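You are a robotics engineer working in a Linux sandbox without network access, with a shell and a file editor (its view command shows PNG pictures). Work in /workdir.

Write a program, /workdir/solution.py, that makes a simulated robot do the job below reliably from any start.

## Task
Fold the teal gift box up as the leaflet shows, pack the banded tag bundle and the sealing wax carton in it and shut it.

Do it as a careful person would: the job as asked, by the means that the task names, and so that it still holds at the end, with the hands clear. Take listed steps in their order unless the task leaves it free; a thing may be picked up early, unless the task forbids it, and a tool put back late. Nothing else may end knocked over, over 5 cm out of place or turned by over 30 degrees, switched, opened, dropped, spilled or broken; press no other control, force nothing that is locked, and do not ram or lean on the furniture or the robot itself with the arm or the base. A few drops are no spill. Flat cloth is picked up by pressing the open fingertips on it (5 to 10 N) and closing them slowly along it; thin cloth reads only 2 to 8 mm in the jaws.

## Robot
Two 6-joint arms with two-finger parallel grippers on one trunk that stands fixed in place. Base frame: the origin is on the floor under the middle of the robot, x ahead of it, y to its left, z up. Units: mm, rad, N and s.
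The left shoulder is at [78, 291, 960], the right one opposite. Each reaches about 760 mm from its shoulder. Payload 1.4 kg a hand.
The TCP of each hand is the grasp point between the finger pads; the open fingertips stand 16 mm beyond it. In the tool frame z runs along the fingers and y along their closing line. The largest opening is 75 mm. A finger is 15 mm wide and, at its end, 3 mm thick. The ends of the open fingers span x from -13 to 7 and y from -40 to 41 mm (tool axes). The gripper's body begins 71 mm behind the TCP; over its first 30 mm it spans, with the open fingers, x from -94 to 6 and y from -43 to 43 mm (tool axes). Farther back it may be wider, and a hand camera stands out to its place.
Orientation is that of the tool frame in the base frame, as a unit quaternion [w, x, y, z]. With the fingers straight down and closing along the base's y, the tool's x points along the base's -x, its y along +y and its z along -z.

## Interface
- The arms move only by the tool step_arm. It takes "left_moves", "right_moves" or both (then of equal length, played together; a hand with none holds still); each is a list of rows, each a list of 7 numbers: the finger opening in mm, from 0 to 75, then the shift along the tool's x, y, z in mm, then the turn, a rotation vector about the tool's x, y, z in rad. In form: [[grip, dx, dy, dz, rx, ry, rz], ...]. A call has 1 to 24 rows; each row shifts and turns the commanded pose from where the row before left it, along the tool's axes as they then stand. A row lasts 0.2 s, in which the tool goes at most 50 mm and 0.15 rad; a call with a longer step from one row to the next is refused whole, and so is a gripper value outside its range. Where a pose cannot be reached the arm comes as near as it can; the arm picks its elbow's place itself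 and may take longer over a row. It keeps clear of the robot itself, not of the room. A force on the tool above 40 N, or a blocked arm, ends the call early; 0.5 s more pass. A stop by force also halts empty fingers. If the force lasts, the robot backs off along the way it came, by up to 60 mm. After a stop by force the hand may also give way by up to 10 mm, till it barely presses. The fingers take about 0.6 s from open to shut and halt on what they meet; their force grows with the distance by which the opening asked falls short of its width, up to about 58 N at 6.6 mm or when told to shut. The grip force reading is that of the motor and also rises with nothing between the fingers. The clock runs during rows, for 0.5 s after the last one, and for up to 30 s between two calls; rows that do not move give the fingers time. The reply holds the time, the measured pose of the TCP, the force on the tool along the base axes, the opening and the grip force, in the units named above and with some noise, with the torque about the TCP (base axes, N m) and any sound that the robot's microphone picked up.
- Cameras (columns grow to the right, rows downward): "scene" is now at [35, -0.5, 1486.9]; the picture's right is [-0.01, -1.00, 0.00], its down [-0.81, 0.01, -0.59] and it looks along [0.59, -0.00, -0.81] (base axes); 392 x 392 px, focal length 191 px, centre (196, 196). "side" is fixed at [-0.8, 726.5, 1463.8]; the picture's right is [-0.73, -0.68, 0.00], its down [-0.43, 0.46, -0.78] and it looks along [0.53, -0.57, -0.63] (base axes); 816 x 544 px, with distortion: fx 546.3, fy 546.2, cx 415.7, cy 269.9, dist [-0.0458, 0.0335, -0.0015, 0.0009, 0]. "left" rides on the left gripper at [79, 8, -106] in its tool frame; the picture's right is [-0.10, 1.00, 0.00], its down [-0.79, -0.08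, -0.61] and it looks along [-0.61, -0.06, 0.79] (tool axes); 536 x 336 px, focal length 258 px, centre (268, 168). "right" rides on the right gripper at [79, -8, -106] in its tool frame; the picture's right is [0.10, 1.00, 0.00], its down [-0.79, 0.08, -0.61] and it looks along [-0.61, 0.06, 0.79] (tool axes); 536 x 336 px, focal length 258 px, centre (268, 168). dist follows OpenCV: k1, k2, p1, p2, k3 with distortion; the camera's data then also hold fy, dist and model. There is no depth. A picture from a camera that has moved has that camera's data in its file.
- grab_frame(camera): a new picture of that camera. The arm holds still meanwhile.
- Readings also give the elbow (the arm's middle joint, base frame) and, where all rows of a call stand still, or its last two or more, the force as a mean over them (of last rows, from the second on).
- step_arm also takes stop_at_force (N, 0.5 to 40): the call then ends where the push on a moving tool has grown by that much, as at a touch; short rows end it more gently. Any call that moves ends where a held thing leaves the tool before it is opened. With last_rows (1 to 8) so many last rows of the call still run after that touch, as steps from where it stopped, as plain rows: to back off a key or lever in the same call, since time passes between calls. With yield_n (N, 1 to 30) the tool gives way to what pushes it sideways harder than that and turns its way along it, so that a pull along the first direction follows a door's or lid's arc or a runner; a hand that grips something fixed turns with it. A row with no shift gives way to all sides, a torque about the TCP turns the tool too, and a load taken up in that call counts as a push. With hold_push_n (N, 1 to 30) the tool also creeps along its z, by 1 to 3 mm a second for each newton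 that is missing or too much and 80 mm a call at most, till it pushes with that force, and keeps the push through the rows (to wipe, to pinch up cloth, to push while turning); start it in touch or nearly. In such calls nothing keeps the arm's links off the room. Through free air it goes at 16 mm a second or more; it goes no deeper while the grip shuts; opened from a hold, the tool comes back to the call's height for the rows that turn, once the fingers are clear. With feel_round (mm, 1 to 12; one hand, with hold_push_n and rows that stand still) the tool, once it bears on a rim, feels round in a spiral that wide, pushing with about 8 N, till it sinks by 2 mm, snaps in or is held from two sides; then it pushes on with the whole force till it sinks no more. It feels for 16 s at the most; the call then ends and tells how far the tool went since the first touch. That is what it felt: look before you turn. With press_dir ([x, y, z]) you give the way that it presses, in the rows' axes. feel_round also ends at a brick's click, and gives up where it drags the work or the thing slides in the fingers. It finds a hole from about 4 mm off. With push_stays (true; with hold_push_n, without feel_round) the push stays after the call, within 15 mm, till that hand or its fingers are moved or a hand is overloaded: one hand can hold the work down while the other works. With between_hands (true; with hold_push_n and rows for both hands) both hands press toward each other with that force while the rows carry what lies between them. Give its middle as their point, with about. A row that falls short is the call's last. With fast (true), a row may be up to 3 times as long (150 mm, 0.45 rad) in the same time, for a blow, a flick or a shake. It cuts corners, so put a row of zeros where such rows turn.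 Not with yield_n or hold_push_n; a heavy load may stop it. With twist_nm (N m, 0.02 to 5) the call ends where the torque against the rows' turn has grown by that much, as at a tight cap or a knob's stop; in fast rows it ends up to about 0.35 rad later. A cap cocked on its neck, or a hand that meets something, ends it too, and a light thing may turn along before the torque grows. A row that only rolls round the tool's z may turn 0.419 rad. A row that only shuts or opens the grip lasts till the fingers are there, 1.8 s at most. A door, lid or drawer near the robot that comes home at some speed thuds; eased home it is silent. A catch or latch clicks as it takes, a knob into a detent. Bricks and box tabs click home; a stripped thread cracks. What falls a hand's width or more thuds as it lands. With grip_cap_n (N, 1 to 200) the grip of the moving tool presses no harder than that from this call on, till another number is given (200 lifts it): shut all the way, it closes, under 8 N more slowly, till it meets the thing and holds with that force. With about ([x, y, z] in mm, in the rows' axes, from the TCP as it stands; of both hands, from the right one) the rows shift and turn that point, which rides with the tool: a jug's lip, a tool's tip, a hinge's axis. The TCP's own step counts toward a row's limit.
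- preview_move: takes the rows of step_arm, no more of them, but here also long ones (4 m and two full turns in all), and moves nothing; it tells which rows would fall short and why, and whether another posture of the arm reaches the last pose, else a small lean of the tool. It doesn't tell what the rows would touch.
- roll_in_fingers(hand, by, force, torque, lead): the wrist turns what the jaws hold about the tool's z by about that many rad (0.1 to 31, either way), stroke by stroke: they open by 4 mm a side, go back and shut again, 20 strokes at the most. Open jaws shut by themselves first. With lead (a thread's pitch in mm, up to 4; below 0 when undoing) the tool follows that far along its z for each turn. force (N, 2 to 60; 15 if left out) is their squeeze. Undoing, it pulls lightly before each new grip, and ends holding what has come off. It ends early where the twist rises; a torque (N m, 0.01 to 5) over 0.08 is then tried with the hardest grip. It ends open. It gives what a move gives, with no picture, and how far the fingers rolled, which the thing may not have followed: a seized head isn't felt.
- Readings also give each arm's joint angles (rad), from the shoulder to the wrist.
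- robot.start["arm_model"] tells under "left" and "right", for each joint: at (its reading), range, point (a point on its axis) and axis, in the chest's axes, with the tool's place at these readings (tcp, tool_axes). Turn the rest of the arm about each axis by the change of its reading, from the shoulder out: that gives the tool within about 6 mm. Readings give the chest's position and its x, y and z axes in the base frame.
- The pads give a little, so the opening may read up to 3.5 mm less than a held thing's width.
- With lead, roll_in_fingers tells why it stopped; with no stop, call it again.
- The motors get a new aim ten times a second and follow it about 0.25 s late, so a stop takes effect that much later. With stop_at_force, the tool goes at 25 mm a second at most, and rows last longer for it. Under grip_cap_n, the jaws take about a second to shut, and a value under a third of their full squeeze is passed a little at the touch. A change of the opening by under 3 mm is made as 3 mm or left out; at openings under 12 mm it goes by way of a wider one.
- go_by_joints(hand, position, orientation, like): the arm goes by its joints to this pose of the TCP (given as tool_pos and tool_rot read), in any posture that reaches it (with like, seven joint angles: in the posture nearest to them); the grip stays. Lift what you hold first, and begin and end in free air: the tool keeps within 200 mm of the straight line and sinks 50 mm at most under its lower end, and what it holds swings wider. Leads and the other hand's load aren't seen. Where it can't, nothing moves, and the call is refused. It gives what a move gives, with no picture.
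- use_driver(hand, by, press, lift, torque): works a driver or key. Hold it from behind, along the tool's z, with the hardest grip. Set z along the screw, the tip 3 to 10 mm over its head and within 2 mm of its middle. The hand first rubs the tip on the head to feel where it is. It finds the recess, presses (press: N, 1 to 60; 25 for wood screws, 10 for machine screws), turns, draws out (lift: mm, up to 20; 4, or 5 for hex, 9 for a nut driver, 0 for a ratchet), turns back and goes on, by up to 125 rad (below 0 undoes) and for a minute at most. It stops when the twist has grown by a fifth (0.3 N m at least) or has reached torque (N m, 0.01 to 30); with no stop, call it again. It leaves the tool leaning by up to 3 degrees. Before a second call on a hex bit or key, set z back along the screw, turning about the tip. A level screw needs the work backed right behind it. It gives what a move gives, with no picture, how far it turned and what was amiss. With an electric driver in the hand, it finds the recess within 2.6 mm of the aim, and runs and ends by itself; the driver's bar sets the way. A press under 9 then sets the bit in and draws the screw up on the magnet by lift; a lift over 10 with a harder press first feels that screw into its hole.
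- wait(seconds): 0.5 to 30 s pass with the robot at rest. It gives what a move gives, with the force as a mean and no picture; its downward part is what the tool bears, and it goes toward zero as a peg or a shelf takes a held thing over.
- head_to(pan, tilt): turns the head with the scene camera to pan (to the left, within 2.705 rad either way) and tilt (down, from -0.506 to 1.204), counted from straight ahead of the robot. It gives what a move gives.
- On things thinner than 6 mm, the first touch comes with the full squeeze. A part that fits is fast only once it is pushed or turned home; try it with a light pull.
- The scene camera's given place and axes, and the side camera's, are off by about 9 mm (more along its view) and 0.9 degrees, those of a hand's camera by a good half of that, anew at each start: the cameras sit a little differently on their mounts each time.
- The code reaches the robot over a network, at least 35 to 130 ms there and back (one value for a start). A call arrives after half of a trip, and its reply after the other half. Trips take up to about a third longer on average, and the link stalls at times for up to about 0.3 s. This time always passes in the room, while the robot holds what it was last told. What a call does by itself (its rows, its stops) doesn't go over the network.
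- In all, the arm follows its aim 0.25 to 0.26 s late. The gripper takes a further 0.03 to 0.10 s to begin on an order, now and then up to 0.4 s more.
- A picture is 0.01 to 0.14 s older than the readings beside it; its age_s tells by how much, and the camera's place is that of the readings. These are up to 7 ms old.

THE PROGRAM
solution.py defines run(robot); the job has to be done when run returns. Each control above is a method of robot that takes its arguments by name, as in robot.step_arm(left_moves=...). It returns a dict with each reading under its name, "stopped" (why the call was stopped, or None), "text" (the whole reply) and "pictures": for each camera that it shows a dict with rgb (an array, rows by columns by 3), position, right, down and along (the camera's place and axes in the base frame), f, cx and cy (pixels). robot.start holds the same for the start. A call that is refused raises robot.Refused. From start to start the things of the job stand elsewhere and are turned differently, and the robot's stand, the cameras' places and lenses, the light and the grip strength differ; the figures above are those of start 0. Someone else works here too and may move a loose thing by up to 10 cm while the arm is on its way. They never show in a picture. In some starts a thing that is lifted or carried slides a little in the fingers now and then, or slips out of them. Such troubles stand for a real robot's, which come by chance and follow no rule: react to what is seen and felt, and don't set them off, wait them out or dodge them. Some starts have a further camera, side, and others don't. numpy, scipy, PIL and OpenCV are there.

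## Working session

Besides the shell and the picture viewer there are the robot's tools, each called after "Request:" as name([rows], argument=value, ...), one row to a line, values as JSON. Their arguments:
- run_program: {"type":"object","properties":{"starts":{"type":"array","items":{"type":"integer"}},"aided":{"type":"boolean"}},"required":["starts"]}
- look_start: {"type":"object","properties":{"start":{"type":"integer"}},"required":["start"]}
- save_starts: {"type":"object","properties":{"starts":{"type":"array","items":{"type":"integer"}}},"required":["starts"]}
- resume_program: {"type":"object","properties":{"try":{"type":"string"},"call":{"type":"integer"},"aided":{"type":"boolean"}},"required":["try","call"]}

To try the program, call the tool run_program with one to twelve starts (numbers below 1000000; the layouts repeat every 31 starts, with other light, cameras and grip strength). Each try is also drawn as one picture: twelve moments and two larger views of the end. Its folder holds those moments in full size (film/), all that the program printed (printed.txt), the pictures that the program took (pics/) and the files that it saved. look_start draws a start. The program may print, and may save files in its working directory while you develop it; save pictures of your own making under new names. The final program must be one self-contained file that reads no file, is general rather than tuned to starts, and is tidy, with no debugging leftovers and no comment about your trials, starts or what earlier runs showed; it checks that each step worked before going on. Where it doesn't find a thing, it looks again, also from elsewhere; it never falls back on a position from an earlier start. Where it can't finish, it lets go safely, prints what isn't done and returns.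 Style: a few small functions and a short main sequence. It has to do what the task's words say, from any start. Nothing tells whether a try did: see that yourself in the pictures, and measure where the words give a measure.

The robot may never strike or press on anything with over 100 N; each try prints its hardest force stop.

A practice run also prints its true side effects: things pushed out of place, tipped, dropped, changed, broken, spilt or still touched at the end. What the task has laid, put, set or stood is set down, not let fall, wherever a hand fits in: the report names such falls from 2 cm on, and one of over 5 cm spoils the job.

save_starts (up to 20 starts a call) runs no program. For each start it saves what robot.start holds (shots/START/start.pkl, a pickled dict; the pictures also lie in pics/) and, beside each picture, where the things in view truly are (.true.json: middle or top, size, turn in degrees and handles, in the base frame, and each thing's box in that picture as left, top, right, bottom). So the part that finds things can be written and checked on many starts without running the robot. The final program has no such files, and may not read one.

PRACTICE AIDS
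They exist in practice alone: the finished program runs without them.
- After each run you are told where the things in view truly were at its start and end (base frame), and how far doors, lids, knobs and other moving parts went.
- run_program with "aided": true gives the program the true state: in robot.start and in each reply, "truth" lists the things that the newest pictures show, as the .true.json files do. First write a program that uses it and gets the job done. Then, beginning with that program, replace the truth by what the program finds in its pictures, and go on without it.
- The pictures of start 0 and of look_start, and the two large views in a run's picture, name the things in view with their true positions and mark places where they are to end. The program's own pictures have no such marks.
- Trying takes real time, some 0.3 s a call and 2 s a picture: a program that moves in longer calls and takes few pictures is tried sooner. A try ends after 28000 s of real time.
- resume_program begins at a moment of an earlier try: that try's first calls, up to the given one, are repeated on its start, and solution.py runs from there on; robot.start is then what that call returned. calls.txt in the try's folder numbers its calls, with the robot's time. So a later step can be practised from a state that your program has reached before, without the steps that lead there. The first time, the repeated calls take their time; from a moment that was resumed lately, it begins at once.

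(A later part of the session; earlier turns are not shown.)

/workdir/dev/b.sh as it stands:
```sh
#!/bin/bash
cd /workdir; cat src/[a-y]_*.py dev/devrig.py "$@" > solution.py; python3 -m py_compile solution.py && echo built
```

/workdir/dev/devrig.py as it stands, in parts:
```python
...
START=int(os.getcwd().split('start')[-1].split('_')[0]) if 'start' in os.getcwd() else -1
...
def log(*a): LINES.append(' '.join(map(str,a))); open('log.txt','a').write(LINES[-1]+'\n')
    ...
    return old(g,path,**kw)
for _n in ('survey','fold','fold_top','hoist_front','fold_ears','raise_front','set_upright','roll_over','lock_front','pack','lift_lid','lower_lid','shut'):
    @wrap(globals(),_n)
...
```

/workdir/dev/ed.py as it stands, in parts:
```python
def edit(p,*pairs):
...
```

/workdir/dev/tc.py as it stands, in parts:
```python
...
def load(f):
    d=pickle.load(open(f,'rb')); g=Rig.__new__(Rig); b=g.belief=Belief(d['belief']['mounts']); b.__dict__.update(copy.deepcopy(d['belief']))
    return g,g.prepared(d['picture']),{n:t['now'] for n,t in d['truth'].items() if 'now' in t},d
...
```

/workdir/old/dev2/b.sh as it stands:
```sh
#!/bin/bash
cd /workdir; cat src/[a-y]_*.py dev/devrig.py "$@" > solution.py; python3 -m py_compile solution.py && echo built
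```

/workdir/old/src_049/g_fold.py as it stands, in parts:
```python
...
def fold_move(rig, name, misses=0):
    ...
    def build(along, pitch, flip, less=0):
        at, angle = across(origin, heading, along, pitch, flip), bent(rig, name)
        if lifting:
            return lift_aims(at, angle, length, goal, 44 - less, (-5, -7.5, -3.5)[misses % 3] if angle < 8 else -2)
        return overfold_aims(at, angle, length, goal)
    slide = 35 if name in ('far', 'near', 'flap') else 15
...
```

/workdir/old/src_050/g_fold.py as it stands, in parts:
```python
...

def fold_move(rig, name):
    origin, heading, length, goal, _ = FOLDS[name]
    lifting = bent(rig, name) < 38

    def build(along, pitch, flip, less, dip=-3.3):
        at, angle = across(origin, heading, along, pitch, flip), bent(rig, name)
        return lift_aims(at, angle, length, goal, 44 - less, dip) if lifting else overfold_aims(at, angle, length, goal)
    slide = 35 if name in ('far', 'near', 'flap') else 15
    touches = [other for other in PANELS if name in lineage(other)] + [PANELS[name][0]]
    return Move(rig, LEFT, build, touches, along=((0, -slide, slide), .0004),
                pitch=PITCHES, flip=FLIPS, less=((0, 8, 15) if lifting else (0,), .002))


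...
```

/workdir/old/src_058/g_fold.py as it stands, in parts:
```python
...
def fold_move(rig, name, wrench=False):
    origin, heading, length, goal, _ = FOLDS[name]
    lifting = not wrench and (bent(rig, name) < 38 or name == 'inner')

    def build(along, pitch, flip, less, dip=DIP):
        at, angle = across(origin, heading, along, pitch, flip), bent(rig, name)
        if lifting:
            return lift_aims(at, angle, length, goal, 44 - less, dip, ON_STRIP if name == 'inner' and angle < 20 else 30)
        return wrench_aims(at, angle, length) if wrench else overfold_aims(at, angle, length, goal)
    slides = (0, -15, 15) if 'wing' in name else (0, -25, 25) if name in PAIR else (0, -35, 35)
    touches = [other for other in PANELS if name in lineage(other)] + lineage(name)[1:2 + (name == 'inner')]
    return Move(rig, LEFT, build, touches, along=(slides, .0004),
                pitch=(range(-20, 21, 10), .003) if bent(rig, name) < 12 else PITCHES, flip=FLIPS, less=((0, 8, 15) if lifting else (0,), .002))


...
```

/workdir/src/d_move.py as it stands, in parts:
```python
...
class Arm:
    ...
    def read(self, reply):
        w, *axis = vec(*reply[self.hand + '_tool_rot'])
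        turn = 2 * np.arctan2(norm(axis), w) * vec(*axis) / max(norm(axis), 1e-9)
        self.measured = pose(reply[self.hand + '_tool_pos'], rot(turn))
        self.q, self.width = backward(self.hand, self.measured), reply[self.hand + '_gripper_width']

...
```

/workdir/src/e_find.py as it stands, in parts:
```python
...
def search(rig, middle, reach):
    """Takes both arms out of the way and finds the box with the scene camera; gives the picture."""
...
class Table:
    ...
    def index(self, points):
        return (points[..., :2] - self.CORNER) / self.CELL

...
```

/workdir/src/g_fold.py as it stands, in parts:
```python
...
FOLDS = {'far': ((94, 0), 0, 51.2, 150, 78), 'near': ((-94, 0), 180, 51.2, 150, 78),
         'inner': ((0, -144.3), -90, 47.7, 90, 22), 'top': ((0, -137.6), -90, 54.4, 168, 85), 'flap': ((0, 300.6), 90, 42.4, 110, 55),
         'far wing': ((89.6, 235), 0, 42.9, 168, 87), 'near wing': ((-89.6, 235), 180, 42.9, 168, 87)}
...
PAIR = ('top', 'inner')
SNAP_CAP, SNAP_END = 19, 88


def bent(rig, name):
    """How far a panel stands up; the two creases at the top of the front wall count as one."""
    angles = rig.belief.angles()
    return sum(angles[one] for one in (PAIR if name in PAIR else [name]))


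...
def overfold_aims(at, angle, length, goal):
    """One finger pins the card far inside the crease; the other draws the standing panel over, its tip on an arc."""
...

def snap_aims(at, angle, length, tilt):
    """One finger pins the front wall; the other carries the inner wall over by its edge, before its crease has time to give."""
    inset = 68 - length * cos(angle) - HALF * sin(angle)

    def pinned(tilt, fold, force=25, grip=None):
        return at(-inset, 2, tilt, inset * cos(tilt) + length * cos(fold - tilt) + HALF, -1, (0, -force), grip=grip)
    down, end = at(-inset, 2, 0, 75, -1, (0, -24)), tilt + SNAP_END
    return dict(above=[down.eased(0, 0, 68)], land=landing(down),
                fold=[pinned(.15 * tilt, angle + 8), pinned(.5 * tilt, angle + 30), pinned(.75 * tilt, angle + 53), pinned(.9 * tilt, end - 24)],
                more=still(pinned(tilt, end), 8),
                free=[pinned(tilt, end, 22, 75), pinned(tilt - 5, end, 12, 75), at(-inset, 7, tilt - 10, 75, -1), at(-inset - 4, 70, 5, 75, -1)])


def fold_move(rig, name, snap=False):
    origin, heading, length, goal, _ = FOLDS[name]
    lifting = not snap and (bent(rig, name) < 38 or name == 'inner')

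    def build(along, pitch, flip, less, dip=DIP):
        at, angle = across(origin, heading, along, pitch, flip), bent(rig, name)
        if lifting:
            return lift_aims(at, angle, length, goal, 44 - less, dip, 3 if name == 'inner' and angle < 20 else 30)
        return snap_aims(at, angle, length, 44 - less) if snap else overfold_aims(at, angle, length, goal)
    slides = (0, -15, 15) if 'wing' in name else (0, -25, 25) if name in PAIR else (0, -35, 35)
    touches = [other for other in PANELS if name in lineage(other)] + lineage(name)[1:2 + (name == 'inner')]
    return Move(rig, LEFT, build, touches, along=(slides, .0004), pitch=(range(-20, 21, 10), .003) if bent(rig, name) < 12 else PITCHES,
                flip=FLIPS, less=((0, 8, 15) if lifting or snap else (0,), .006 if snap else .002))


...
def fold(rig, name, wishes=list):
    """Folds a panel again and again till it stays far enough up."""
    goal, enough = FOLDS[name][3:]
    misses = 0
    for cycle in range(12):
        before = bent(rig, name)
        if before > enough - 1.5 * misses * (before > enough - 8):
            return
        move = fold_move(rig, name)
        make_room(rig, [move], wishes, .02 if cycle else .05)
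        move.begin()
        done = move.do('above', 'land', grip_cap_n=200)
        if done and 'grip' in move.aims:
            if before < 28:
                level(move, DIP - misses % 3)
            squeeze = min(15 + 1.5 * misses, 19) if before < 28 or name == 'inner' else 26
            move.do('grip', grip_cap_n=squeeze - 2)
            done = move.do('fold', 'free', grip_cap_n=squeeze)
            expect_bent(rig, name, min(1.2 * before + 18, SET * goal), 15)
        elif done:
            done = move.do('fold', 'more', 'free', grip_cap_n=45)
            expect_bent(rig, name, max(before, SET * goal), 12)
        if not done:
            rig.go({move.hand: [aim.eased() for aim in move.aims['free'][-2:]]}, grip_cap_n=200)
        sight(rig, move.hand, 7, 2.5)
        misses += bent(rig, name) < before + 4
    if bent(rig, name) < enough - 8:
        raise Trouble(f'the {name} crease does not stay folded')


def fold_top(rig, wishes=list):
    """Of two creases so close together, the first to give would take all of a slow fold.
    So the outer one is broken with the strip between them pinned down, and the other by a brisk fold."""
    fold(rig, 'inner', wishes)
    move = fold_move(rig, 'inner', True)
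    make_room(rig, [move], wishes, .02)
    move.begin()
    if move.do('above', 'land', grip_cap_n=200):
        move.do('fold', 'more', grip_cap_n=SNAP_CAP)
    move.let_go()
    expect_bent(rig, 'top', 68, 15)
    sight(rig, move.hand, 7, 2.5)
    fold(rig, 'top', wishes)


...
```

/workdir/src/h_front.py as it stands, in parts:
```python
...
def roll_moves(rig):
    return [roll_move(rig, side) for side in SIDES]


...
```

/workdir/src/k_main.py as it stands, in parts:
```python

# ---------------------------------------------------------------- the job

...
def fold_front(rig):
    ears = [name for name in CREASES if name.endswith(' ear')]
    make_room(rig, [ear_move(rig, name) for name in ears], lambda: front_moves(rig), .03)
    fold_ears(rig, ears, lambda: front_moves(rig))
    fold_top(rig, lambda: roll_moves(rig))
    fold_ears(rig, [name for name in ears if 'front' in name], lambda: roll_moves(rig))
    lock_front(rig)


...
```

```bash
cd /workdir && cp -r src old/src_059 && cat dev/ed.py && cat > /tmp/e1.py <<'EOF'
exec(open('/workdir/dev/ed.py').read())
edit('g_fold.py',
 ("'inner': ((0, -144.3), -90, 47.7, 90, 22), 'top': ((0, -137.6), -90, 54.4, 168, 85)","'inner': ((0, -144.3), -90, 47.7, 92, 41), 'top': ((0, -137.6), -90, 54.4, 168, 85)"),
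 ("SNAP_CAP, SNAP_END = 19, 88\n","B_MOST, B_SQUEEZE = 30, 26\n"),
 (("def snap_aims","def fold_move"),""),
 ("def fold_move(rig, name, snap=False):","def fold_move(rig, name):"),
 ("lifting = not snap and (bent(rig, name) < 38 or name == 'inner')","lifting = bent(rig, name) < (58 if name in PAIR else 38)"),
 ("dip, 3 if name == 'inner' and angle < 20 else 30)","dip, 4.5 if name == 'inner' and angle < 18 else B_MOST if name == 'top' else 30)"),
 ("        return snap_aims(at, angle, length, 44 - less) if snap else overfold_aims(at, angle, length, goal)","        return overfold_aims(at, angle, length, goal)"),
 ("less=((0, 8, 15) if lifting or snap else (0,), .006 if snap else .002))","less=((0, 8, 15) if lifting else (0,), .002))"),
 ("if before < 28 or name == 'inner' else 26","if before < 28 else B_SQUEEZE if name == 'top' else 26"),
 (("def fold_top","# ------"),""),
)
edit('k_main.py',("    fold_top(rig, lambda: roll_moves(rig))\n","    fold(rig, 'inner', lambda: roll_moves(rig))\n    fold(rig, 'top', lambda: roll_moves(rig))\n"))
EOF
python3 /tmp/e1.py; sed -n 60,125p src/g_fold.py
```

```text
def edit(p,*pairs):
    p='/workdir/src/'+p; s=open(p).read()
    for a,b in pairs:
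        if isinstance(a,tuple):
            i=s.index(a[0]); j=s.index(a[1],i) if a[1] else len(s); s=s[:i]+b+s[j:]
        else:
            assert s.count(a)==1,(a,s.count(a)); s=s.replace(a,b)
    open(p,'w').write(s)
        return at(-inset, 2, tilt, width, -1, (0, -force), pace, width - 1.5 * (force > 20 and width < 72))
    return dict(above=[at(-inset, 70, 3, 75, -1)], land=landing(pinned(3, 75, 20)),
                fold=[pinned(*step, 21 + i, 15) for i, step in enumerate(way[:7])],
                more=[pinned(*step, 27, 25) for step in way[7:]] + still(pinned(*way[-1], 27), 13),
                free=[pinned(*way[7], 18), pinned(*way[4], 10), pinned(15, 75, 4), at(-inset, 10, 10, 75, -1), at(-inset, 70, 5, 75, -1)])


def fold_move(rig, name):
    origin, heading, length, goal, _ = FOLDS[name]
    lifting = bent(rig, name) < (58 if name in PAIR else 38)

    def build(along, pitch, flip, less, dip=DIP):
        at, angle = across(origin, heading, along, pitch, flip), bent(rig, name)
        if lifting:
            return lift_aims(at, angle, length, goal, 44 - less, dip, 4.5 if name == 'inner' and angle < 18 else B_MOST if name == 'top' else 30)
        return overfold_aims(at, angle, length, goal)
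    slides = (0, -15, 15) if 'wing' in name else (0, -25, 25) if name in PAIR else (0, -35, 35)
    touches = [other for other in PANELS if name in lineage(other)] + lineage(name)[1:2 + (name == 'inner')]
    return Move(rig, LEFT, build, touches, along=(slides, .0004), pitch=(range(-20, 21, 10), .003) if bent(rig, name) < 12 else PITCHES,
                flip=FLIPS, less=((0, 8, 15) if lifting else (0,), .002))


def level(move, dip):
    """Tips the hand till the outer finger rests on the table too."""
    for _ in range(4):
        if dip != DIP:
            move.aims = move.build(**move.option, dip=dip)
            move.do('level')
        if move.rig.outer_share(move.hand, move.aims['level'][0]) > .1:
            return
        dip -= 1.2


def fold(rig, name, wishes=list):
    """Folds a panel again and again till it stays far enough up."""
    goal, enough = FOLDS[name][3:]
    misses = 0
    for cycle in range(12):
        before = bent(rig, name)
        if before > enough - 1.5 * misses * (before > enough - 8):
            return
        move = fold_move(rig, name)
        make_room(rig, [move], wishes, .02 if cycle else .05)
        move.begin()
        done = move.do('above', 'land', grip_cap_n=200)
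        if done and 'grip' in move.aims:
            if before < 28:
                level(move, DIP - misses % 3)
            squeeze = min(15 + 1.5 * misses, 19) if before < 28 else B_SQUEEZE if name == 'top' else 26
            move.do('grip', grip_cap_n=squeeze - 2)
            done = move.do('fold', 'free', grip_cap_n=squeeze)
            expect_bent(rig, name, min(1.2 * before + 18, SET * goal), 15)
        elif done:
            done = move.do('fold', 'more', 'free', grip_cap_n=45)
            expect_bent(rig, name, max(before, SET * goal), 12)
        if not done:
            rig.go({move.hand: [aim.eased() for aim in move.aims['free'][-2:]]}, grip_cap_n=200)
        sight(rig, move.hand, 7, 2.5)
        misses += bent(rig, name) < before + 4
    if bent(rig, name) < enough - 8:
        raise Trouble(f'the {name} crease does not stay folded')


# ---------------------------------------------------------------- the ears

EARS = {'front': (RIGHT, -1, 148, 76), 'back': (LEFT, 1, 160, 84)}      # the hand, the sign of v, the angle to fold to, the angle that has to stay
```

```bash
cd /workdir && cat > dev/p4.py <<'EOF'
LIMIT=240
ORDER=[1,3,6,7,8,10,11,14,21,23,25,27]
if START in ORDER: B_MOST,B_SQUEEZE=list(product((16,30),(24,31)))[ORDER.index(START)%4]
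def note(g): log('VARIANT',B_MOST,B_SQUEEZE)
def tops(g):
    fold(g,'inner'); fold(g,'top')
def plan(): return [note,survey,tops]
EOF
sed -i "s/'survey','fold','fold_top',/'survey','fold',/" dev/devrig.py
cat > dev/topseq.py <<'EOF'
import sys,re,glob,pickle
for d in sorted(glob.glob(f'runs/{sys.argv[1]}_start*'),key=lambda d:int(d.split('start')[1])):
    L=open(d+'/log.txt').read().split('\n'); ang={r[0]:r[4] for r in pickle.load(open(d+'/log.pkl','rb'))}; on=False; out=[]; last=''
    for l in L:
        if l.startswith('VARIANT'): out.append(l[8:]+' |')
        if l.startswith('=='): on=l.startswith(('== fold inner','== fold top','== hoist')); out+=['/']*on
        if on and l.startswith('   !'): out.append('!')
        m=re.match(r'(\d+) \d+s\s+(\S+) (\S+)',l)
        if not(on and m): continue
        a=ang[max(x for x in ang if x<=int(m.group(1)))]; s=f"{a.get('top',0)+.01:.0f},{a.get('inner',0):.0f}"; w=re.search(r' g(\d+)/(\d+)',l)
        if m.group(3)=='fold+free': last='L'
        elif m.group(3)=='fold+more+free': last='O'
        elif m.group(3)=='grip' and m.group(2)=='l' and int(w.group(1))<60: out.append(f'[{s} g{w.group(1)}/{w.group(2)}]')
        elif m.group(3)=='swing': out.append(f"[f{a['front']:.0f} {s}]"); last=f'H'
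        elif m.group(2)=='look' and last: out.append(last+s+(f" f{a['front']:.0f}" if last=='H' else '')); last=''
    print(d.split('start')[1]+':',*out)
EOF
bash dev/b.sh dev/p4.py && timeout 300 python3 dev/fake.py 1 | tail -3; tail -5 /tmp/fake_start1/log.txt | cut -c1-150
```

```text
built
real 2 sim 99
39 80s   l fold+free e[0 0 0] g75/0   
  > fold_move l al0 pi0 fl1 le0 s0.04 c0.09 pair0.04
40 83s   l above+land e[0 0 0] g75/0   
42 93s   l fold+more+free e[0 0 0] g75/0   
42 93s MARK fold 
```

Request:
run_program(starts=[1,3,6,7,8,10,11,14,21,23,25,27], aided=true)

```text
start 1: the program ran to its end; ended at 108 s after 61 calls; force stops 0; side effects: none; picture: runs/060_start1/film.png
truly, at the start (base frame, mm): teal gift box middle [469.0, 169.0, 751.0], turned -18.0 degrees; banded tag bundle middle [564.0, -96.0, 764.0], turned 139.0 degrees; teal gift box inside top [469.0, 171.0, 753.0], turned -18.0 degrees; sealing wax carton middle [494.0, -167.0, 764.0], turned 132.0 degrees; teal gift box left lid wing middle [434.0, 415.0, 751.0], turned to 0.0 degrees (shut 90.0, open 0.0); teal gift box left back ear middle [390.0, 313.0, 751.0], turned to 0.0 degrees (shut 90.0, open 0.0); teal gift box left side middle [355.0, 206.0, 751.0], turned to 0.0 degrees (shut 90.0, open 0.0); teal gift box lid middle [537.0, 378.0, 751.0], turned to 0.0 degrees (shut 90.0, open 0.0); teal gift box lid flap middle [569.0, 475.0, 751.0], turned to 0.0 degrees (shut 90.0, open 0.0); teal gift box back wall middle [504.0, 276.0, 751.0], turned to -0.0 degrees (shut 90.0, open 0.0)
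truly, at the end (base frame, mm): teal gift box middle [471.0, 169.0, 752.0], turned -18.0 degrees; banded tag bundle middle [564.0, -96.0, 764.0], turned 139.0 degrees; teal gift box inside top [472.0, 171.0, 753.0], turned -18.0 degrees; sealing wax carton middle [494.0, -167.0, 764.0], turned 132.0 degrees; teal gift box left lid wing middle [436.0, 414.0, 752.0], turned to 0.0 degrees (shut 90.0, open 0.0); teal gift box left back ear middle [392.0, 312.0, 752.0], turned to 0.0 degrees (shut 90.0, open 0.0); teal gift box left side middle [357.0, 206.0, 752.0], turned to 0.0 degrees (shut 90.0, open 0.0); teal gift box lid middle [539.0, 377.0, 751.0], turned to 0.0 degrees (shut 90.0, open 0.0); teal gift box lid flap middle [571.0, 475.0, 752.0], turned to 0.0 degrees (shut 90.0, open 0.0); teal gift box back wall middle [506.0, 276.0, 752.0], turned to -0.0 degrees (shut 90.0, open 0.0)
truly, parts that move: teal gift box left lid wing turns from 90 (shut) to 0 (open) degrees: 0 at the start, 0 to 0 on the way, 0 at the end; teal gift box left back ear turns from 90 (shut) to 0 (open) degrees: 0 at the start, 0 to 0 on the way, 0 at the end; teal gift box left side turns from 90 (shut) to 0 (open) degrees: 0 at the start, 0 to 0 on the way, 0 at the end; teal gift box lid turns from 90 (shut) to 0 (open) degrees: 0 at the start, 0 to 0 on the way, 0 at the end; teal gift box lid flap turns from 90 (shut) to 0 (open) degrees: 0 at the start, 0 to 0 on the way, 0 at the end; teal gift box back wall turns from 90 (shut) to 0 (open) degrees: -0 at the start, -0.1 to -0 on the way, -0 at the end; teal gift box inner wall turns from 90 (shut) to 0 (open) degrees: -0 at the start, -0 to 142.4 on the way, 79.8 at the end; teal gift box wall top turns from 90 (shut) to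 0 (open) degrees: -0 at the start, -0 to 35.6 on the way, 35.6 at the end
real 439 sim 108

start 3: the program ran to its end; ended at 195 s after 113 calls; force stops 1, the hardest at 40 N; side effects: none; picture: runs/060_start3/film.png
truly, at the start (base frame, mm): teal gift box middle [408.0, 242.0, 751.0], turned 26.0 degrees; banded tag bundle middle [555.0, -130.0, 764.0], turned 146.0 degrees; teal gift box inside top [408.0, 244.0, 753.0], turned 26.0 degrees; sealing wax carton middle [495.0, -210.0, 764.0], turned 139.0 degrees; teal gift box back wall middle [359.0, 343.0, 751.0], turned to 0.0 degrees (shut 90.0, open 0.0); teal gift box left side middle [301.0, 190.0, 751.0], turned to 0.0 degrees (shut 90.0, open 0.0); teal gift box left back ear middle [252.0, 290.0, 751.0], turned to 0.0 degrees (shut 90.0, open 0.0); teal gift box right side middle [516.0, 294.0, 751.0], turned to -0.0 degrees (shut 90.0, open 0.0); teal gift box right back ear middle [467.0, 395.0, 751.0], turned to 0.0 degrees (shut 90.0, open 0.0); teal gift box front wall middle [457.0, 141.0, 751.0], turned to -0.0 degrees (shut 90.0, open 0.0); teal gift box lid middle [313.0, 439.0, 751.0], turned to 0.0 degrees (shut 90.0, open 0.0); teal gift box left front ear middle [350.0, 89.0, 751.0], turned to -0.0 degrees (shut 90.0, open 0.0); teal gift box left lid wing middle [213.0, 395.0, 751.0], turned to 0.0 degrees (shut 90.0, open 0.0); teal gift box wall top middle [470.0, 115.0, 751.0], turned to -0.0 degrees (shut 90.0, open 0.0); teal gift box right lid wing middle [410.0, 490.0, 751.0], turned to 0.0 degrees (shut 90.0, open 0.0); teal gift box inner wall middle [482.0, 90.0, 751.0], turned to 0.0 degrees (shut 90.0, open 0.0)
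truly, at the end (base frame, mm): teal gift box middle [375.0, 331.0, 752.0], turned 28.0 degrees; banded tag bundle middle [555.0, -130.0, 764.0], turned 146.0 degrees; teal gift box inside top [374.0, 332.0, 753.0], turned 28.0 degrees; sealing wax carton middle [495.0, -210.0, 764.0], turned 139.0 degrees; teal gift box lid middle [273.0, 525.0, 751.0], turned to 0.1 degrees (shut 90.0, open 0.0); teal gift box left lid wing middle [174.0, 477.0, 751.0], turned to 0.0 degrees (shut 90.0, open 0.0); teal gift box lid flap middle [225.0, 616.0, 752.0], turned to 0.0 degrees (shut 90.0, open 0.0); teal gift box back wall middle [322.0, 430.0, 752.0], turned to -0.1 degrees (shut 90.0, open 0.0); teal gift box right lid wing middle [368.0, 579.0, 752.0], turned to 0.0 degrees (shut 90.0, open 0.0); teal gift box left back ear middle [217.0, 374.0, 752.0], turned to 0.0 degrees (shut 90.0, open 0.0); teal gift box right back ear middle [429.0, 485.0, 752.0], turned to 0.0 degrees (shut 90.0, open 0.0); teal gift box left side middle [269.0, 275.0, 752.0], turned to 0.0 degrees (shut 90.0, open 0.0); teal gift box right side middle [481.0, 386.0, 752.0], turned to 0.0 degrees (shut 90.0, open 0.0); teal gift box front wall middle [427.0, 231.0, 751.0], turned to 0.0 degrees (shut 90.0, open 0.0); teal gift box left front ear middle [321.0, 176.0, 752.0], turned to 0.0 degrees (shut 90.0, open 0.0); teal gift box inner wall middle [438.0, 209.0, 778.0], turned to 82.1 degrees (shut 90.0, open 0.0)
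truly, parts that move: teal gift box back wall turns from 90 (shut) to 0 (open) degrees: 0 at the start, -0.1 to 0 on the way, -0.1 at the end; teal gift box left side turns from 90 (shut) to 0 (open) degrees: 0 at the start, 0 to 0 on the way, 0 at the end; teal gift box left back ear turns from 90 (shut) to 0 (open) degrees: 0 at the start, 0 to 0.1 on the way, 0 at the end; teal gift box right side turns from 90 (shut) to 0 (open) degrees: -0 at the start, -0 to -0 on the way, 0 at the end; teal gift box right back ear turns from 90 (shut) to 0 (open) degrees: 0 at the start, 0 to 0.1 on the way, 0 at the end; teal gift box front wall turns from 90 (shut) to 0 (open) degrees: -0 at the start, -0.9 to 1.3 on the way, 0 at the end; teal gift box lid turns from 90 (shut) to 0 (open) degrees: 0 at the start, 0 to 0.1 on the way, 0.1 at the end; teal gift box left front ear turns from 90 (shut) to 0 (open) degrees: -0 at the start, -0 to -0 on the way, 0 at the end
real 760 sim 195

start 6: the program ran to its end; ended at 108 s after 62 calls; force stops 0; side effects: none; picture: runs/060_start6/film.png
truly, at the start (base frame, mm): teal gift box middle [330.0, 215.0, 751.0], turned -9.0 degrees; banded tag bundle middle [405.0, -114.0, 764.0], turned 149.0 degrees; teal gift box inside top [330.0, 217.0, 753.0], turned -9.0 degrees; sealing wax carton middle [348.0, -197.0, 764.0], turned 142.0 degrees; teal gift box back wall middle [347.0, 326.0, 751.0], turned to -0.0 degrees (shut 90.0, open 0.0); teal gift box left side middle [211.0, 234.0, 751.0], turned to -0.0 degrees (shut 90.0, open 0.0); teal gift box left back ear middle [229.0, 344.0, 751.0], turned to 0.0 degrees (shut 90.0, open 0.0); teal gift box front wall middle [312.0, 104.0, 751.0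], turned to -0.0 degrees (shut 90.0, open 0.0); teal gift box right side middle [448.0, 197.0, 751.0], turned to 0.0 degrees (shut 90.0, open 0.0); teal gift box right back ear middle [465.0, 307.0, 751.0], turned to 0.0 degrees (shut 90.0, open 0.0); teal gift box left front ear middle [194.0, 123.0, 751.0], turned to -0.0 degrees (shut 90.0, open 0.0); teal gift box wall top middle [307.0, 76.0, 751.0], turned to -0.0 degrees (shut 90.0, open 0.0); teal gift box lid middle [364.0, 432.0, 751.0], turned to 0.0 degrees (shut 90.0, open 0.0); teal gift box inner wall middle [303.0, 48.0, 751.0], turned to -0.0 degrees (shut 90.0, open 0.0); teal gift box right front ear middle [430.0, 86.0, 751.0], turned to -0.0 degrees (shut 90.0, open 0.0); teal gift box left lid wing middle [256.0, 452.0, 751.0], turned to 0.0 degrees (shut 90.0, open 0.0)
truly, at the end (base frame, mm): teal gift box middle [329.0, 212.0, 752.0], turned -9.0 degrees; banded tag bundle middle [405.0, -114.0, 764.0], turned 149.0 degrees; teal gift box inside top [329.0, 213.0, 753.0], turned -9.0 degrees; sealing wax carton middle [348.0, -197.0, 764.0], turned 142.0 degrees; teal gift box left lid wing middle [256.0, 449.0, 752.0], turned to 0.0 degrees (shut 90.0, open 0.0); teal gift box lid flap middle [380.0, 529.0, 751.0], turned to 0.0 degrees (shut 90.0, open 0.0); teal gift box lid middle [364.0, 428.0, 751.0], turned to 0.1 degrees (shut 90.0, open 0.0); teal gift box left back ear middle [229.0, 341.0, 752.0], turned to 0.0 degrees (shut 90.0, open 0.0); teal gift box back wall middle [347.0, 323.0, 752.0], turned to -0.1 degrees (shut 90.0, open 0.0); teal gift box right lid wing middle [472.0, 414.0, 752.0], turned to 0.0 degrees (shut 90.0, open 0.0); teal gift box left side middle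 [211.0, 231.0, 752.0], turned to 0.0 degrees (shut 90.0, open 0.0); teal gift box right back ear middle [465.0, 303.0, 752.0], turned to 0.0 degrees (shut 90.0, open 0.0); small order board middle [376.0, -156.0, 753.0], turned 146.0 degrees; teal gift box right side middle [447.0, 193.0, 752.0], turned to 0.0 degrees (shut 90.0, open 0.0)
truly, parts that move: teal gift box back wall turns from 90 (shut) to 0 (open) degrees: -0 at the start, -0.1 to -0 on the way, -0.1 at the end; teal gift box left side turns from 90 (shut) to 0 (open) degrees: -0 at the start, -0 to -0 on the way, 0 at the end; teal gift box left back ear turns from 90 (shut) to 0 (open) degrees: 0 at the start, 0 to 0 on the way, 0 at the end; teal gift box front wall turns from 90 (shut) to 0 (open) degrees: -0 at the start, -0.1 to -0 on the way, 0 at the end; teal gift box right side turns from 90 (shut) to 0 (open) degrees: 0 at the start, 0 to 0 on the way, 0 at the end; teal gift box right back ear turns from 90 (shut) to 0 (open) degrees: 0 at the start, 0 to 0 on the way, 0 at the end; teal gift box left front ear turns from 90 (shut) to 0 (open) degrees: -0 at the start, -0 to 0.1 on the way, 0.1 at the end; teal gift box wall top turns from 90 (shut) to 0 (open) degrees: -0 at the start, -0 to 78.5 on the way, 42.1 at the end
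real 437 sim 108

start 7: the program ran to its end; ended at 219 s after 124 calls; force stops 0; side effects: none; picture: runs/060_start7/film.png
truly, at the start (base frame, mm): teal gift box middle [462.0, 159.0, 751.0], turned 30.0 degrees; banded tag bundle middle [579.0, -235.0, 764.0], turned 2.0 degrees; teal gift box inside top [461.0, 161.0, 753.0], turned 30.0 degrees; sealing wax carton middle [581.0, -135.0, 764.0], turned -5.0 degrees; teal gift box left back ear middle [302.0, 196.0, 751.0], turned to 0.0 degrees (shut 90.0, open 0.0); teal gift box left side middle [358.0, 99.0, 751.0], turned to 0.0 degrees (shut 90.0, open 0.0); teal gift box back wall middle [406.0, 256.0, 751.0], turned to -0.0 degrees (shut 90.0, open 0.0); teal gift box left lid wing middle [256.0, 297.0, 751.0], turned to 0.0 degrees (shut 90.0, open 0.0); teal gift box left front ear middle [414.0, 2.0, 751.0], turned to -0.0 degrees (shut 90.0, open 0.0); teal gift box lid middle [352.0, 349.0, 751.0], turned to 0.0 degrees (shut 90.0, open 0.0); teal gift box front wall middle [518.0, 62.0, 751.0], turned to -0.0 degrees (shut 90.0, open 0.0); teal gift box wall top middle [532.0, 37.0, 751.0], turned to -0.0 degrees (shut 90.0, open 0.0); teal gift box right back ear middle [509.0, 316.0, 751.0], turned to 0.0 degrees (shut 90.0, open 0.0); teal gift box right side middle [565.0, 219.0, 751.0], turned to 0.0 degrees (shut 90.0, open 0.0); teal gift box inner wall middle [546.0, 12.0, 751.0], turned to -0.0 degrees (shut 90.0, open 0.0); teal gift box lid flap middle [301.0, 438.0, 751.0], turned to 0.0 degrees (shut 90.0, open 0.0)
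truly, at the end (base frame, mm): teal gift box middle [378.0, 332.0, 752.0], turned 30.0 degrees; banded tag bundle middle [579.0, -235.0, 764.0], turned 2.0 degrees; teal gift box inside top [377.0, 334.0, 753.0], turned 30.0 degrees; sealing wax carton middle [581.0, -135.0, 764.0], turned -5.0 degrees; teal gift box lid middle [270.0, 523.0, 751.0], turned to 0.0 degrees (shut 90.0, open 0.0); teal gift box left lid wing middle [173.0, 472.0, 752.0], turned to 0.0 degrees (shut 90.0, open 0.0); teal gift box back wall middle [323.0, 430.0, 752.0], turned to -0.1 degrees (shut 90.0, open 0.0); teal gift box lid flap middle [219.0, 612.0, 752.0], turned to 0.0 degrees (shut 90.0, open 0.0); teal gift box right lid wing middle [363.0, 580.0, 752.0], turned to 0.0 degrees (shut 90.0, open 0.0); teal gift box left back ear middle [219.0, 371.0, 752.0], turned to 0.0 degrees (shut 90.0, open 0.0); teal gift box right back ear middle [427.0, 488.0, 752.0], turned to 0.1 degrees (shut 90.0, open 0.0); teal gift box left side middle [274.0, 273.0, 752.0], turned to 0.0 degrees (shut 90.0, open 0.0); teal gift box right side middle [482.0, 391.0, 752.0], turned to 0.0 degrees (shut 90.0, open 0.0); teal gift box front wall middle [433.0, 234.0, 752.0], turned to 0.2 degrees (shut 90.0, open 0.0); teal gift box inner wall middle [447.0, 210.0, 780.0], turned to 71.0 degrees (shut 90.0, open 0.0); teal gift box left front ear middle [329.0, 175.0, 752.0], turned to 0.0 degrees (shut 90.0, open 0.0)
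truly, parts that move: teal gift box left back ear turns from 90 (shut) to 0 (open) degrees: 0 at the start, 0 to 0 on the way, 0 at the end; teal gift box left side turns from 90 (shut) to 0 (open) degrees: 0 at the start, 0 to 0 on the way, 0 at the end; teal gift box back wall turns from 90 (shut) to 0 (open) degrees: -0 at the start, -0.1 to -0 on the way, -0.1 at the end; teal gift box left lid wing turns from 90 (shut) to 0 (open) degrees: 0 at the start, 0 to 0 on the way, 0 at the end; teal gift box left front ear turns from 90 (shut) to 0 (open) degrees: -0 at the start, -0 to 0.1 on the way, 0 at the end; teal gift box lid turns from 90 (shut) to 0 (open) degrees: 0 at the start, 0 to 0 on the way, 0 at the end; teal gift box front wall turns from 90 (shut) to 0 (open) degrees: -0 at the start, -0.1 to 0.2 on the way, 0.2 at the end; teal gift box wall top turns from 90 (shut) to 0 (open) degrees: -0 at the start, -0.4 to 48.8 on the way, 26 at the end
real 786 sim 218

start 8: the program ran to its end; ended at 144 s after 80 calls; force stops 0; side effects: none; picture: runs/060_start8/film.png
truly, at the start (base frame, mm): teal gift box middle [465.0, 165.0, 751.0], turned 24.0 degrees; banded tag bundle middle [377.0, -291.0, 764.0], turned -4.0 degrees; teal gift box inside top [464.0, 166.0, 753.0], turned 24.0 degrees; sealing wax carton middle [390.0, -192.0, 764.0], turned -11.0 degrees; teal gift box lid flap middle [334.0, 459.0, 751.0], turned to -0.0 degrees (shut 90.0, open 0.0); teal gift box left lid wing middle [275.0, 324.0, 751.0], turned to 0.0 degrees (shut 90.0, open 0.0); small order board middle [384.0, -242.0, 753.0], turned -7.0 degrees; teal gift box lid middle [376.0, 365.0, 751.0], turned to 0.0 degrees (shut 90.0,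 open 0.0); teal gift box left front ear middle [401.0, 14.0, 751.0], turned to -0.0 degrees (shut 90.0, open 0.0); teal gift box right lid wing middle [475.0, 413.0, 751.0], turned to 0.0 degrees (shut 90.0, open 0.0); teal gift box left side middle [356.0, 116.0, 751.0], turned to 0.0 degrees (shut 90.0, open 0.0); teal gift box left back ear middle [310.0, 219.0, 751.0], turned to 0.0 degrees (shut 90.0, open 0.0); teal gift box back wall middle [419.0, 268.0, 751.0], turned to -0.0 degrees (shut 90.0, open 0.0); teal gift box inner wall middle [534.0, 10.0, 751.0], turned to 0.0 degrees (shut 90.0, open 0.0); teal gift box wall top middle [522.0, 36.0, 751.0], turned to -0.0 degrees (shut 90.0, open 0.0); teal gift box front wall middle [511.0, 62.0, 751.0], turned to -0.0 degrees (shut 90.0, open 0.0)
truly, at the end (base frame, mm): teal gift box middle [366.0, 257.0, 752.0], turned 23.0 degrees; banded tag bundle middle [377.0, -291.0, 764.0], turned -4.0 degrees; teal gift box inside top [365.0, 259.0, 753.0], turned 23.0 degrees; sealing wax carton middle [390.0, -192.0, 764.0], turned -11.0 degrees; teal gift box lid flap middle [240.0, 553.0, 752.0], turned to 0.0 degrees (shut 90.0, open 0.0); teal gift box lid middle [280.0, 459.0, 751.0], turned to 0.1 degrees (shut 90.0, open 0.0); teal gift box left lid wing middle [178.0, 419.0, 752.0], turned to 0.0 degrees (shut 90.0, open 0.0); teal gift box right lid wing middle [379.0, 505.0, 752.0], turned to 0.0 degrees (shut 90.0, open 0.0); teal gift box back wall middle [322.0, 360.0, 752.0], turned to -0.1 degrees (shut 90.0, open 0.0); teal gift box left back ear middle [212.0, 313.0, 752.0], turned to 0.0 degrees (shut 90.0, open 0.0); teal gift box right back ear middle [432.0, 407.0, 752.0], turned to 0.1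 degrees (shut 90.0, open 0.0); small order board middle [384.0, -242.0, 753.0], turned -7.0 degrees; teal gift box left side middle [256.0, 210.0, 752.0], turned to 0.2 degrees (shut 90.0, open 0.0); teal gift box right side middle [476.0, 304.0, 752.0], turned to 0.0 degrees (shut 90.0, open 0.0); teal gift box front wall middle [410.0, 154.0, 752.0], turned to 0.0 degrees (shut 90.0, open 0.0)
truly, parts that move: teal gift box lid flap turns from 90 (shut) to 0 (open) degrees: -0 at the start, -0 to -0 on the way, 0 at the end; teal gift box left lid wing turns from 90 (shut) to 0 (open) degrees: 0 at the start, 0 to 0 on the way, 0 at the end; teal gift box lid turns from 90 (shut) to 0 (open) degrees: 0 at the start, 0 to 0.1 on the way, 0.1 at the end; teal gift box left front ear turns from 90 (shut) to 0 (open) degrees: -0 at the start, -0 to 0.1 on the way, 0.1 at the end; teal gift box right lid wing turns from 90 (shut) to 0 (open) degrees: 0 at the start, 0 to 0 on the way, 0 at the end; teal gift box left side turns from 90 (shut) to 0 (open) degrees: 0 at the start, 0 to 0.2 on the way, 0.2 at the end; teal gift box left back ear turns from 90 (shut) to 0 (open) degrees: 0 at the start, 0 to 0 on the way, 0 at the end; teal gift box back wall turns from 90 (shut) to 0 (open) degrees: -0 at the start, -0.1 to -0 on the way, -0.1 at the end
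real 539 sim 144

start 10: the program ran to its end; ended at 236 s after 126 calls; force stops 1, the hardest at 40 N; side effects: none; picture: runs/060_start10/film.png
truly, at the start (base frame, mm): teal gift box middle [367.0, 62.0, 751.0], turned -22.0 degrees; banded tag bundle middle [513.0, -303.0, 764.0], turned -11.0 degrees; teal gift box inside top [368.0, 63.0, 753.0], turned -22.0 degrees; sealing wax carton middle [537.0, -206.0, 764.0], turned -18.0 degrees; teal gift box left side middle [256.0, 106.0, 751.0], turned to 0.0 degrees (shut 90.0, open 0.0); teal gift box left front ear middle [215.0, 2.0, 751.0], turned to -0.0 degrees (shut 90.0, open 0.0); teal gift box front wall middle [326.0, -42.0, 751.0], turned to -0.0 degrees (shut 90.0, open 0.0); teal gift box wall top middle [315.0, -69.0, 751.0], turned to -0.0 degrees (shut 90.0, open 0.0); teal gift box inner wall middle [304.0, -96.0, 751.0], turned to -0.0 degrees (shut 90.0, open 0.0); teal gift box left back ear middle [298.0, 210.0, 751.0], turned to 0.0 degrees (shut 90.0, open 0.0); teal gift box back wall middle [409.0, 166.0, 751.0], turned to -0.0 degrees (shut 90.0, open 0.0); small order board middle [525.0, -254.0, 753.0], turned -14.0 degrees; teal gift box right side middle [478.0, 17.0, 751.0], turned to 0.0 degrees (shut 90.0, open 0.0); teal gift box right front ear middle [437.0, -87.0, 751.0], turned to -0.0 degrees (shut 90.0, open 0.0); teal gift box right back ear middle [520.0, 121.0, 751.0], turned to 0.0 degrees (shut 90.0, open 0.0); teal gift box left lid wing middle [349.0, 309.0, 751.0], turned to 0.0 degrees (shut 90.0, open 0.0)
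truly, at the end (base frame, mm): teal gift box middle [429.0, 218.0, 752.0], turned -21.0 degrees; banded tag bundle middle [513.0, -303.0, 764.0], turned -11.0 degrees; teal gift box inside top [429.0, 219.0, 753.0], turned -21.0 degrees; sealing wax carton middle [537.0, -206.0, 764.0], turned -18.0 degrees; teal gift box left lid wing middle [406.0, 465.0, 752.0], turned to 0.0 degrees (shut 90.0, open 0.0); teal gift box left back ear middle [357.0, 365.0, 752.0], turned to 0.2 degrees (shut 90.0, open 0.0); teal gift box left side middle [317.0, 260.0, 752.0], turned to 0.0 degrees (shut 90.0, open 0.0); teal gift box lid middle [507.0, 422.0, 751.0], turned to 0.0 degrees (shut 90.0, open 0.0); teal gift box lid flap middle [544.0, 518.0, 752.0], turned to 0.0 degrees (shut 90.0, open 0.0); teal gift box back wall middle [469.0, 322.0, 752.0], turned to -0.0 degrees (shut 90.0, open 0.0); small order board middle [525.0, -254.0, 753.0], turned -14.0 degrees; teal gift box left front ear middle [277.0, 155.0, 752.0], turned to 0.1 degrees (shut 90.0, open 0.0); teal gift box right lid wing middle [610.0, 386.0, 752.0], turned to 0.0 degrees (shut 90.0, open 0.0)
truly, parts that move: teal gift box left side turns from 90 (shut) to 0 (open) degrees: 0 at the start, 0 to 0 on the way, 0 at the end; teal gift box left front ear turns from 90 (shut) to 0 (open) degrees: -0 at the start, -0 to 0.1 on the way, 0.1 at the end; teal gift box front wall turns from 90 (shut) to 0 (open) degrees: -0 at the start, -0.2 to 1.9 on the way, 0 at the end; teal gift box wall top turns from 90 (shut) to 0 (open) degrees: -0 at the start, -0.3 to 13.7 on the way, 2.9 at the end; teal gift box inner wall turns from 90 (shut) to 0 (open) degrees: -0 at the start, -0 to 154.8 on the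 way, 88.5 at the end; teal gift box left back ear turns from 90 (shut) to 0 (open) degrees: 0 at the start, 0 to 0.2 on the way, 0.2 at the end; teal gift box back wall turns from 90 (shut) to 0 (open) degrees: -0 at the start, -0.1 to -0 on the way, -0 at the end; teal gift box right side turns from 90 (shut) to 0 (open) degrees: 0 at the start, 0 to 0 on the way, 0 at the end
real 877 sim 236

start 11: the program ran to its end; ended at 134 s after 71 calls; force stops 0; side effects: none; picture: runs/060_start11/film.png
truly, at the start (base frame, mm): teal gift box middle [498.0, 227.0, 751.0], turned -1.0 degrees; banded tag bundle middle [496.0, -69.0, 764.0], turned 165.0 degrees; teal gift box inside top [498.0, 229.0, 753.0], turned -1.0 degrees; sealing wax carton middle [464.0, -164.0, 764.0], turned 158.0 degrees; teal gift box left side middle [379.0, 230.0, 751.0], turned to 0.0 degrees (shut 90.0, open 0.0); teal gift box left front ear middle [376.0, 117.0, 751.0], turned to -0.0 degrees (shut 90.0, open 0.0); teal gift box left back ear middle [381.0, 341.0, 751.0], turned to 0.0 degrees (shut 90.0, open 0.0); teal gift box front wall middle [496.0, 115.0, 751.0], turned to -0.0 degrees (shut 90.0, open 0.0); teal gift box back wall middle [501.0, 339.0, 751.0], turned to -0.0 degrees (shut 90.0, open 0.0); teal gift box wall top middle [495.0, 86.0, 751.0], turned to -0.0 degrees (shut 90.0, open 0.0); teal gift box inner wall middle [494.0, 57.0, 751.0], turned to -0.0 degrees (shut 90.0, open 0.0); teal gift box left lid wing middle [394.0, 452.0, 751.0], turned to 0.0 degrees (shut 90.0, open 0.0); teal gift box lid middle [503.0, 446.0, 751.0], turned to 0.0 degrees (shut 90.0, open 0.0); teal gift box right side middle [618.0, 224.0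, 751.0], turned to 0.0 degrees (shut 90.0, open 0.0); teal gift box right front ear middle [615.0, 112.0, 751.0], turned to -0.0 degrees (shut 90.0, open 0.0); teal gift box right back ear middle [620.0, 336.0, 751.0], turned to 0.0 degrees (shut 90.0, open 0.0)
truly, at the end (base frame, mm): teal gift box middle [497.0, 222.0, 752.0], turned -1.0 degrees; banded tag bundle middle [496.0, -69.0, 764.0], turned 165.0 degrees; teal gift box inside top [497.0, 224.0, 753.0], turned -1.0 degrees; sealing wax carton middle [464.0, -164.0, 764.0], turned 158.0 degrees; teal gift box left lid wing middle [393.0, 448.0, 752.0], turned to 0.0 degrees (shut 90.0, open 0.0); teal gift box left back ear middle [381.0, 337.0, 752.0], turned to 0.0 degrees (shut 90.0, open 0.0); teal gift box lid flap middle [505.0, 544.0, 752.0], turned to 0.0 degrees (shut 90.0, open 0.0); teal gift box lid middle [503.0, 442.0, 751.0], turned to 0.1 degrees (shut 90.0, open 0.0); teal gift box back wall middle [500.0, 335.0, 752.0], turned to -0.1 degrees (shut 90.0, open 0.0); teal gift box left side middle [378.0, 225.0, 752.0], turned to 0.0 degrees (shut 90.0, open 0.0); teal gift box right lid wing middle [612.0, 442.0, 752.0], turned to 0.0 degrees (shut 90.0, open 0.0)
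truly, parts that move: teal gift box left side turns from 90 (shut) to 0 (open) degrees: 0 at the start, 0 to 0 on the way, 0 at the end; teal gift box left front ear turns from 90 (shut) to 0 (open) degrees: -0 at the start, -0 to 0.2 on the way, 0.2 at the end; teal gift box left back ear turns from 90 (shut) to 0 (open) degrees: 0 at the start, 0 to 0 on the way, 0 at the end; teal gift box front wall turns from 90 (shut) to 0 (open) degrees: -0 at the start, -0.4 to 0.6 on the way, 0.6 at the end; teal gift box back wall turns from 90 (shut) to 0 (open) degrees: -0 at the start, -0.2 to -0 on the way, -0.1 at the end; teal gift box wall top turns from 90 (shut) to 0 (open) degrees: -0 at the start, -0 to 79.9 on the way, 45.4 at the end; teal gift box inner wall turns from 90 (shut) to 0 (open) degrees: -0 at the start, -0 to 106.9 on the way, 58.7 at the end; teal gift box left lid wing turns from 90 (shut) to 0 (open) degrees: 0 at the start, 0 to 0 on the way, 0 at the end
real 543 sim 134

start 14: the program ran to its end; ended at 154 s after 85 calls; force stops 0; side effects: none; picture: runs/060_start14/film.png
truly, at the start (base frame, mm): teal gift box middle [499.0, 108.0, 751.0], turned 5.0 degrees; banded tag bundle middle [751.0, -150.0, 764.0], turned 80.0 degrees; teal gift box inside top [499.0, 109.0, 753.0], turned 5.0 degrees; sealing wax carton middle [653.0, -127.0, 764.0], turned 73.0 degrees; teal gift box left side middle [380.0, 98.0, 751.0], turned to 0.0 degrees (shut 90.0, open 0.0); teal gift box left back ear middle [371.0, 210.0, 751.0], turned to 0.0 degrees (shut 90.0, open 0.0); teal gift box left front ear middle [389.0, -14.0, 751.0], turned to -0.0 degrees (shut 90.0, open 0.0); teal gift box left lid wing middle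 [373.0, 321.0, 751.0], turned to 0.0 degrees (shut 90.0, open 0.0); teal gift box back wall middle [490.0, 220.0, 751.0], turned to -0.0 degrees (shut 90.0, open 0.0); teal gift box inner wall middle [513.0, -61.0, 751.0], turned to -0.0 degrees (shut 90.0, open 0.0); teal gift box wall top middle [511.0, -33.0, 751.0], turned to -0.0 degrees (shut 90.0, open 0.0); teal gift box front wall middle [508.0, -4.0, 751.0], turned to -0.0 degrees (shut 90.0, open 0.0); teal gift box lid middle [482.0, 326.0, 751.0], turned to 0.0 degrees (shut 90.0, open 0.0); teal gift box right side middle [619.0, 117.0, 751.0], turned to 0.0 degrees (shut 90.0, open 0.0); teal gift box right back ear middle [610.0, 229.0, 751.0], turned to 0.0 degrees (shut 90.0, open 0.0); teal gift box right front ear middle [627.0, 5.0, 751.0], turned to -0.0 degrees (shut 90.0, open 0.0)
truly, at the end (base frame, mm): teal gift box middle [448.0, 275.0, 752.0], turned -8.0 degrees; banded tag bundle middle [751.0, -150.0, 764.0], turned 80.0 degrees; teal gift box inside top [449.0, 277.0, 753.0], turned -8.0 degrees; sealing wax carton middle [653.0, -127.0, 764.0], turned 73.0 degrees; teal gift box left lid wing middle [371.0, 511.0, 752.0], turned to 0.0 degrees (shut 90.0, open 0.0); teal gift box left back ear middle [345.0, 402.0, 752.0], turned to 0.0 degrees (shut 90.0, open 0.0); teal gift box lid middle [479.0, 492.0, 751.0], turned to 0.0 degrees (shut 90.0, open 0.0); teal gift box left side middle [330.0, 292.0, 752.0], turned to 0.0 degrees (shut 90.0, open 0.0); teal gift box back wall middle [464.0, 386.0, 752.0], turned to -0.0 degrees (shut 90.0, open 0.0); teal gift box lid flap middle [493.0, 594.0, 752.0], turned to 0.0 degrees (shut 90.0, open 0.0); teal gift box right lid wing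 middle [587.0, 481.0, 752.0], turned to 0.0 degrees (shut 90.0, open 0.0); teal gift box left front ear middle [315.0, 180.0, 752.0], turned to 0.0 degrees (shut 90.0, open 0.0); teal gift box right back ear middle [582.0, 369.0, 752.0], turned to 0.0 degrees (shut 90.0, open 0.0); teal gift box front wall middle [433.0, 164.0, 751.0], turned to 0.0 degrees (shut 90.0, open 0.0)
truly, parts that move: teal gift box left side turns from 90 (shut) to 0 (open) degrees: 0 at the start, 0 to 0 on the way, 0 at the end; teal gift box left back ear turns from 90 (shut) to 0 (open) degrees: 0 at the start, 0 to 0 on the way, 0 at the end; teal gift box left front ear turns from 90 (shut) to 0 (open) degrees: -0 at the start, -0 to -0 on the way, 0 at the end; teal gift box left lid wing turns from 90 (shut) to 0 (open) degrees: 0 at the start, 0 to 0 on the way, 0 at the end; teal gift box back wall turns from 90 (shut) to 0 (open) degrees: -0 at the start, -0 to -0 on the way, -0 at the end; teal gift box inner wall turns from 90 (shut) to 0 (open) degrees: -0 at the start, -0 to 155.1 on the way, 88.1 at the end; teal gift box wall top turns from 90 (shut) to 0 (open) degrees: -0 at the start, -0 to 15.4 on the way, 3.9 at the end; teal gift box front wall turns from 90 (shut) to 0 (open) degrees: -0 at the start, -0.1 to -0 on the way, 0 at the end
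real 566 sim 154

start 21: the program ran to its end; ended at 155 s after 84 calls; force stops 0; side effects: none; picture: runs/060_start21/film.png
truly, at the start (base frame, mm): teal gift box middle [504.0, 113.0, 751.0], turned 2.0 degrees; banded tag bundle middle [595.0, -272.0, 764.0], turned 107.0 degrees; teal gift box inside top [504.0, 115.0, 753.0], turned 2.0 degrees; sealing wax carton middle [498.0, -297.0, 764.0], turned 100.0 degrees; teal gift box left lid wing middle [386.0, 331.0, 751.0], turned to 0.0 degrees (shut 90.0, open 0.0); teal gift box lid flap middle [492.0, 434.0, 751.0], turned to -0.0 degrees (shut 90.0, open 0.0); teal gift box lid middle [496.0, 332.0, 751.0], turned to 0.0 degrees (shut 90.0, open 0.0); teal gift box left back ear middle [380.0, 220.0, 751.0], turned to 0.0 degrees (shut 90.0, open 0.0); teal gift box back wall middle [500.0, 225.0, 751.0], turned to 0.0 degrees (shut 90.0, open 0.0); teal gift box right lid wing middle [605.0, 340.0, 751.0], turned to 0.0 degrees (shut 90.0, open 0.0); teal gift box left side middle [385.0, 108.0, 751.0], turned to 0.0 degrees (shut 90.0, open 0.0); small order board middle [546.0, -285.0, 753.0], turned 104.0 degrees
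truly, at the end (base frame, mm): teal gift box middle [382.0, 211.0, 752.0], turned -2.0 degrees; banded tag bundle middle [595.0, -272.0, 764.0], turned 107.0 degrees; teal gift box inside top [382.0, 213.0, 753.0], turned -2.0 degrees; sealing wax carton middle [498.0, -297.0, 764.0], turned 100.0 degrees; teal gift box left lid wing middle [282.0, 438.0, 752.0], turned to 0.0 degrees (shut 90.0, open 0.0); teal gift box lid flap middle [395.0, 533.0, 752.0], turned to 0.0 degrees (shut 90.0, open 0.0); teal gift box lid middle [391.0, 430.0, 751.0], turned to 0.1 degrees (shut 90.0, open 0.0); teal gift box left back ear middle [267.0, 328.0, 752.0], turned to 0.0 degrees (shut 90.0, open 0.0); teal gift box back wall middle [387.0, 323.0, 752.0], turned to -0.1 degrees (shut 90.0, open 0.0); teal gift box right lid wing middle [500.0, 429.0, 752.0], turned to 0.0 degrees (shut 90.0, open 0.0); teal gift box left side middle [262.0, 216.0, 752.0], turned to 0.0 degrees (shut 90.0, open 0.0); small order board middle [546.0, -285.0, 753.0], turned 104.0 degrees; teal gift box right back ear middle [506.0, 318.0, 752.0], turned to 0.0 degrees (shut 90.0, open 0.0)
truly, parts that move: teal gift box left lid wing turns from 90 (shut) to 0 (open) degrees: 0 at the start, 0 to 0 on the way, 0 at the end; teal gift box lid flap turns from 90 (shut) to 0 (open) degrees: -0 at the start, -0 to -0 on the way, 0 at the end; teal gift box lid turns from 90 (shut) to 0 (open) degrees: 0 at the start, 0 to 0.1 on the way, 0.1 at the end; teal gift box left back ear turns from 90 (shut) to 0 (open) degrees: 0 at the start, 0 to 0 on the way, 0 at the end; teal gift box back wall turns from 90 (shut) to 0 (open) degrees: 0 at the start, -0.1 to 0 on the way, -0.1 at the end; teal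 gift box right lid wing turns from 90 (shut) to 0 (open) degrees: 0 at the start, 0 to 0 on the way, 0 at the end; teal gift box left side turns from 90 (shut) to 0 (open) degrees: 0 at the start, 0 to 0 on the way, 0 at the end; teal gift box left front ear turns from 90 (shut) to 0 (open) degrees: -0 at the start, -0 to -0 on the way, 0 at the end
real 607 sim 154

start 23: the program ran to its end; ended at 131 s after 75 calls; force stops 0; side effects: none; picture: runs/060_start23/film.png
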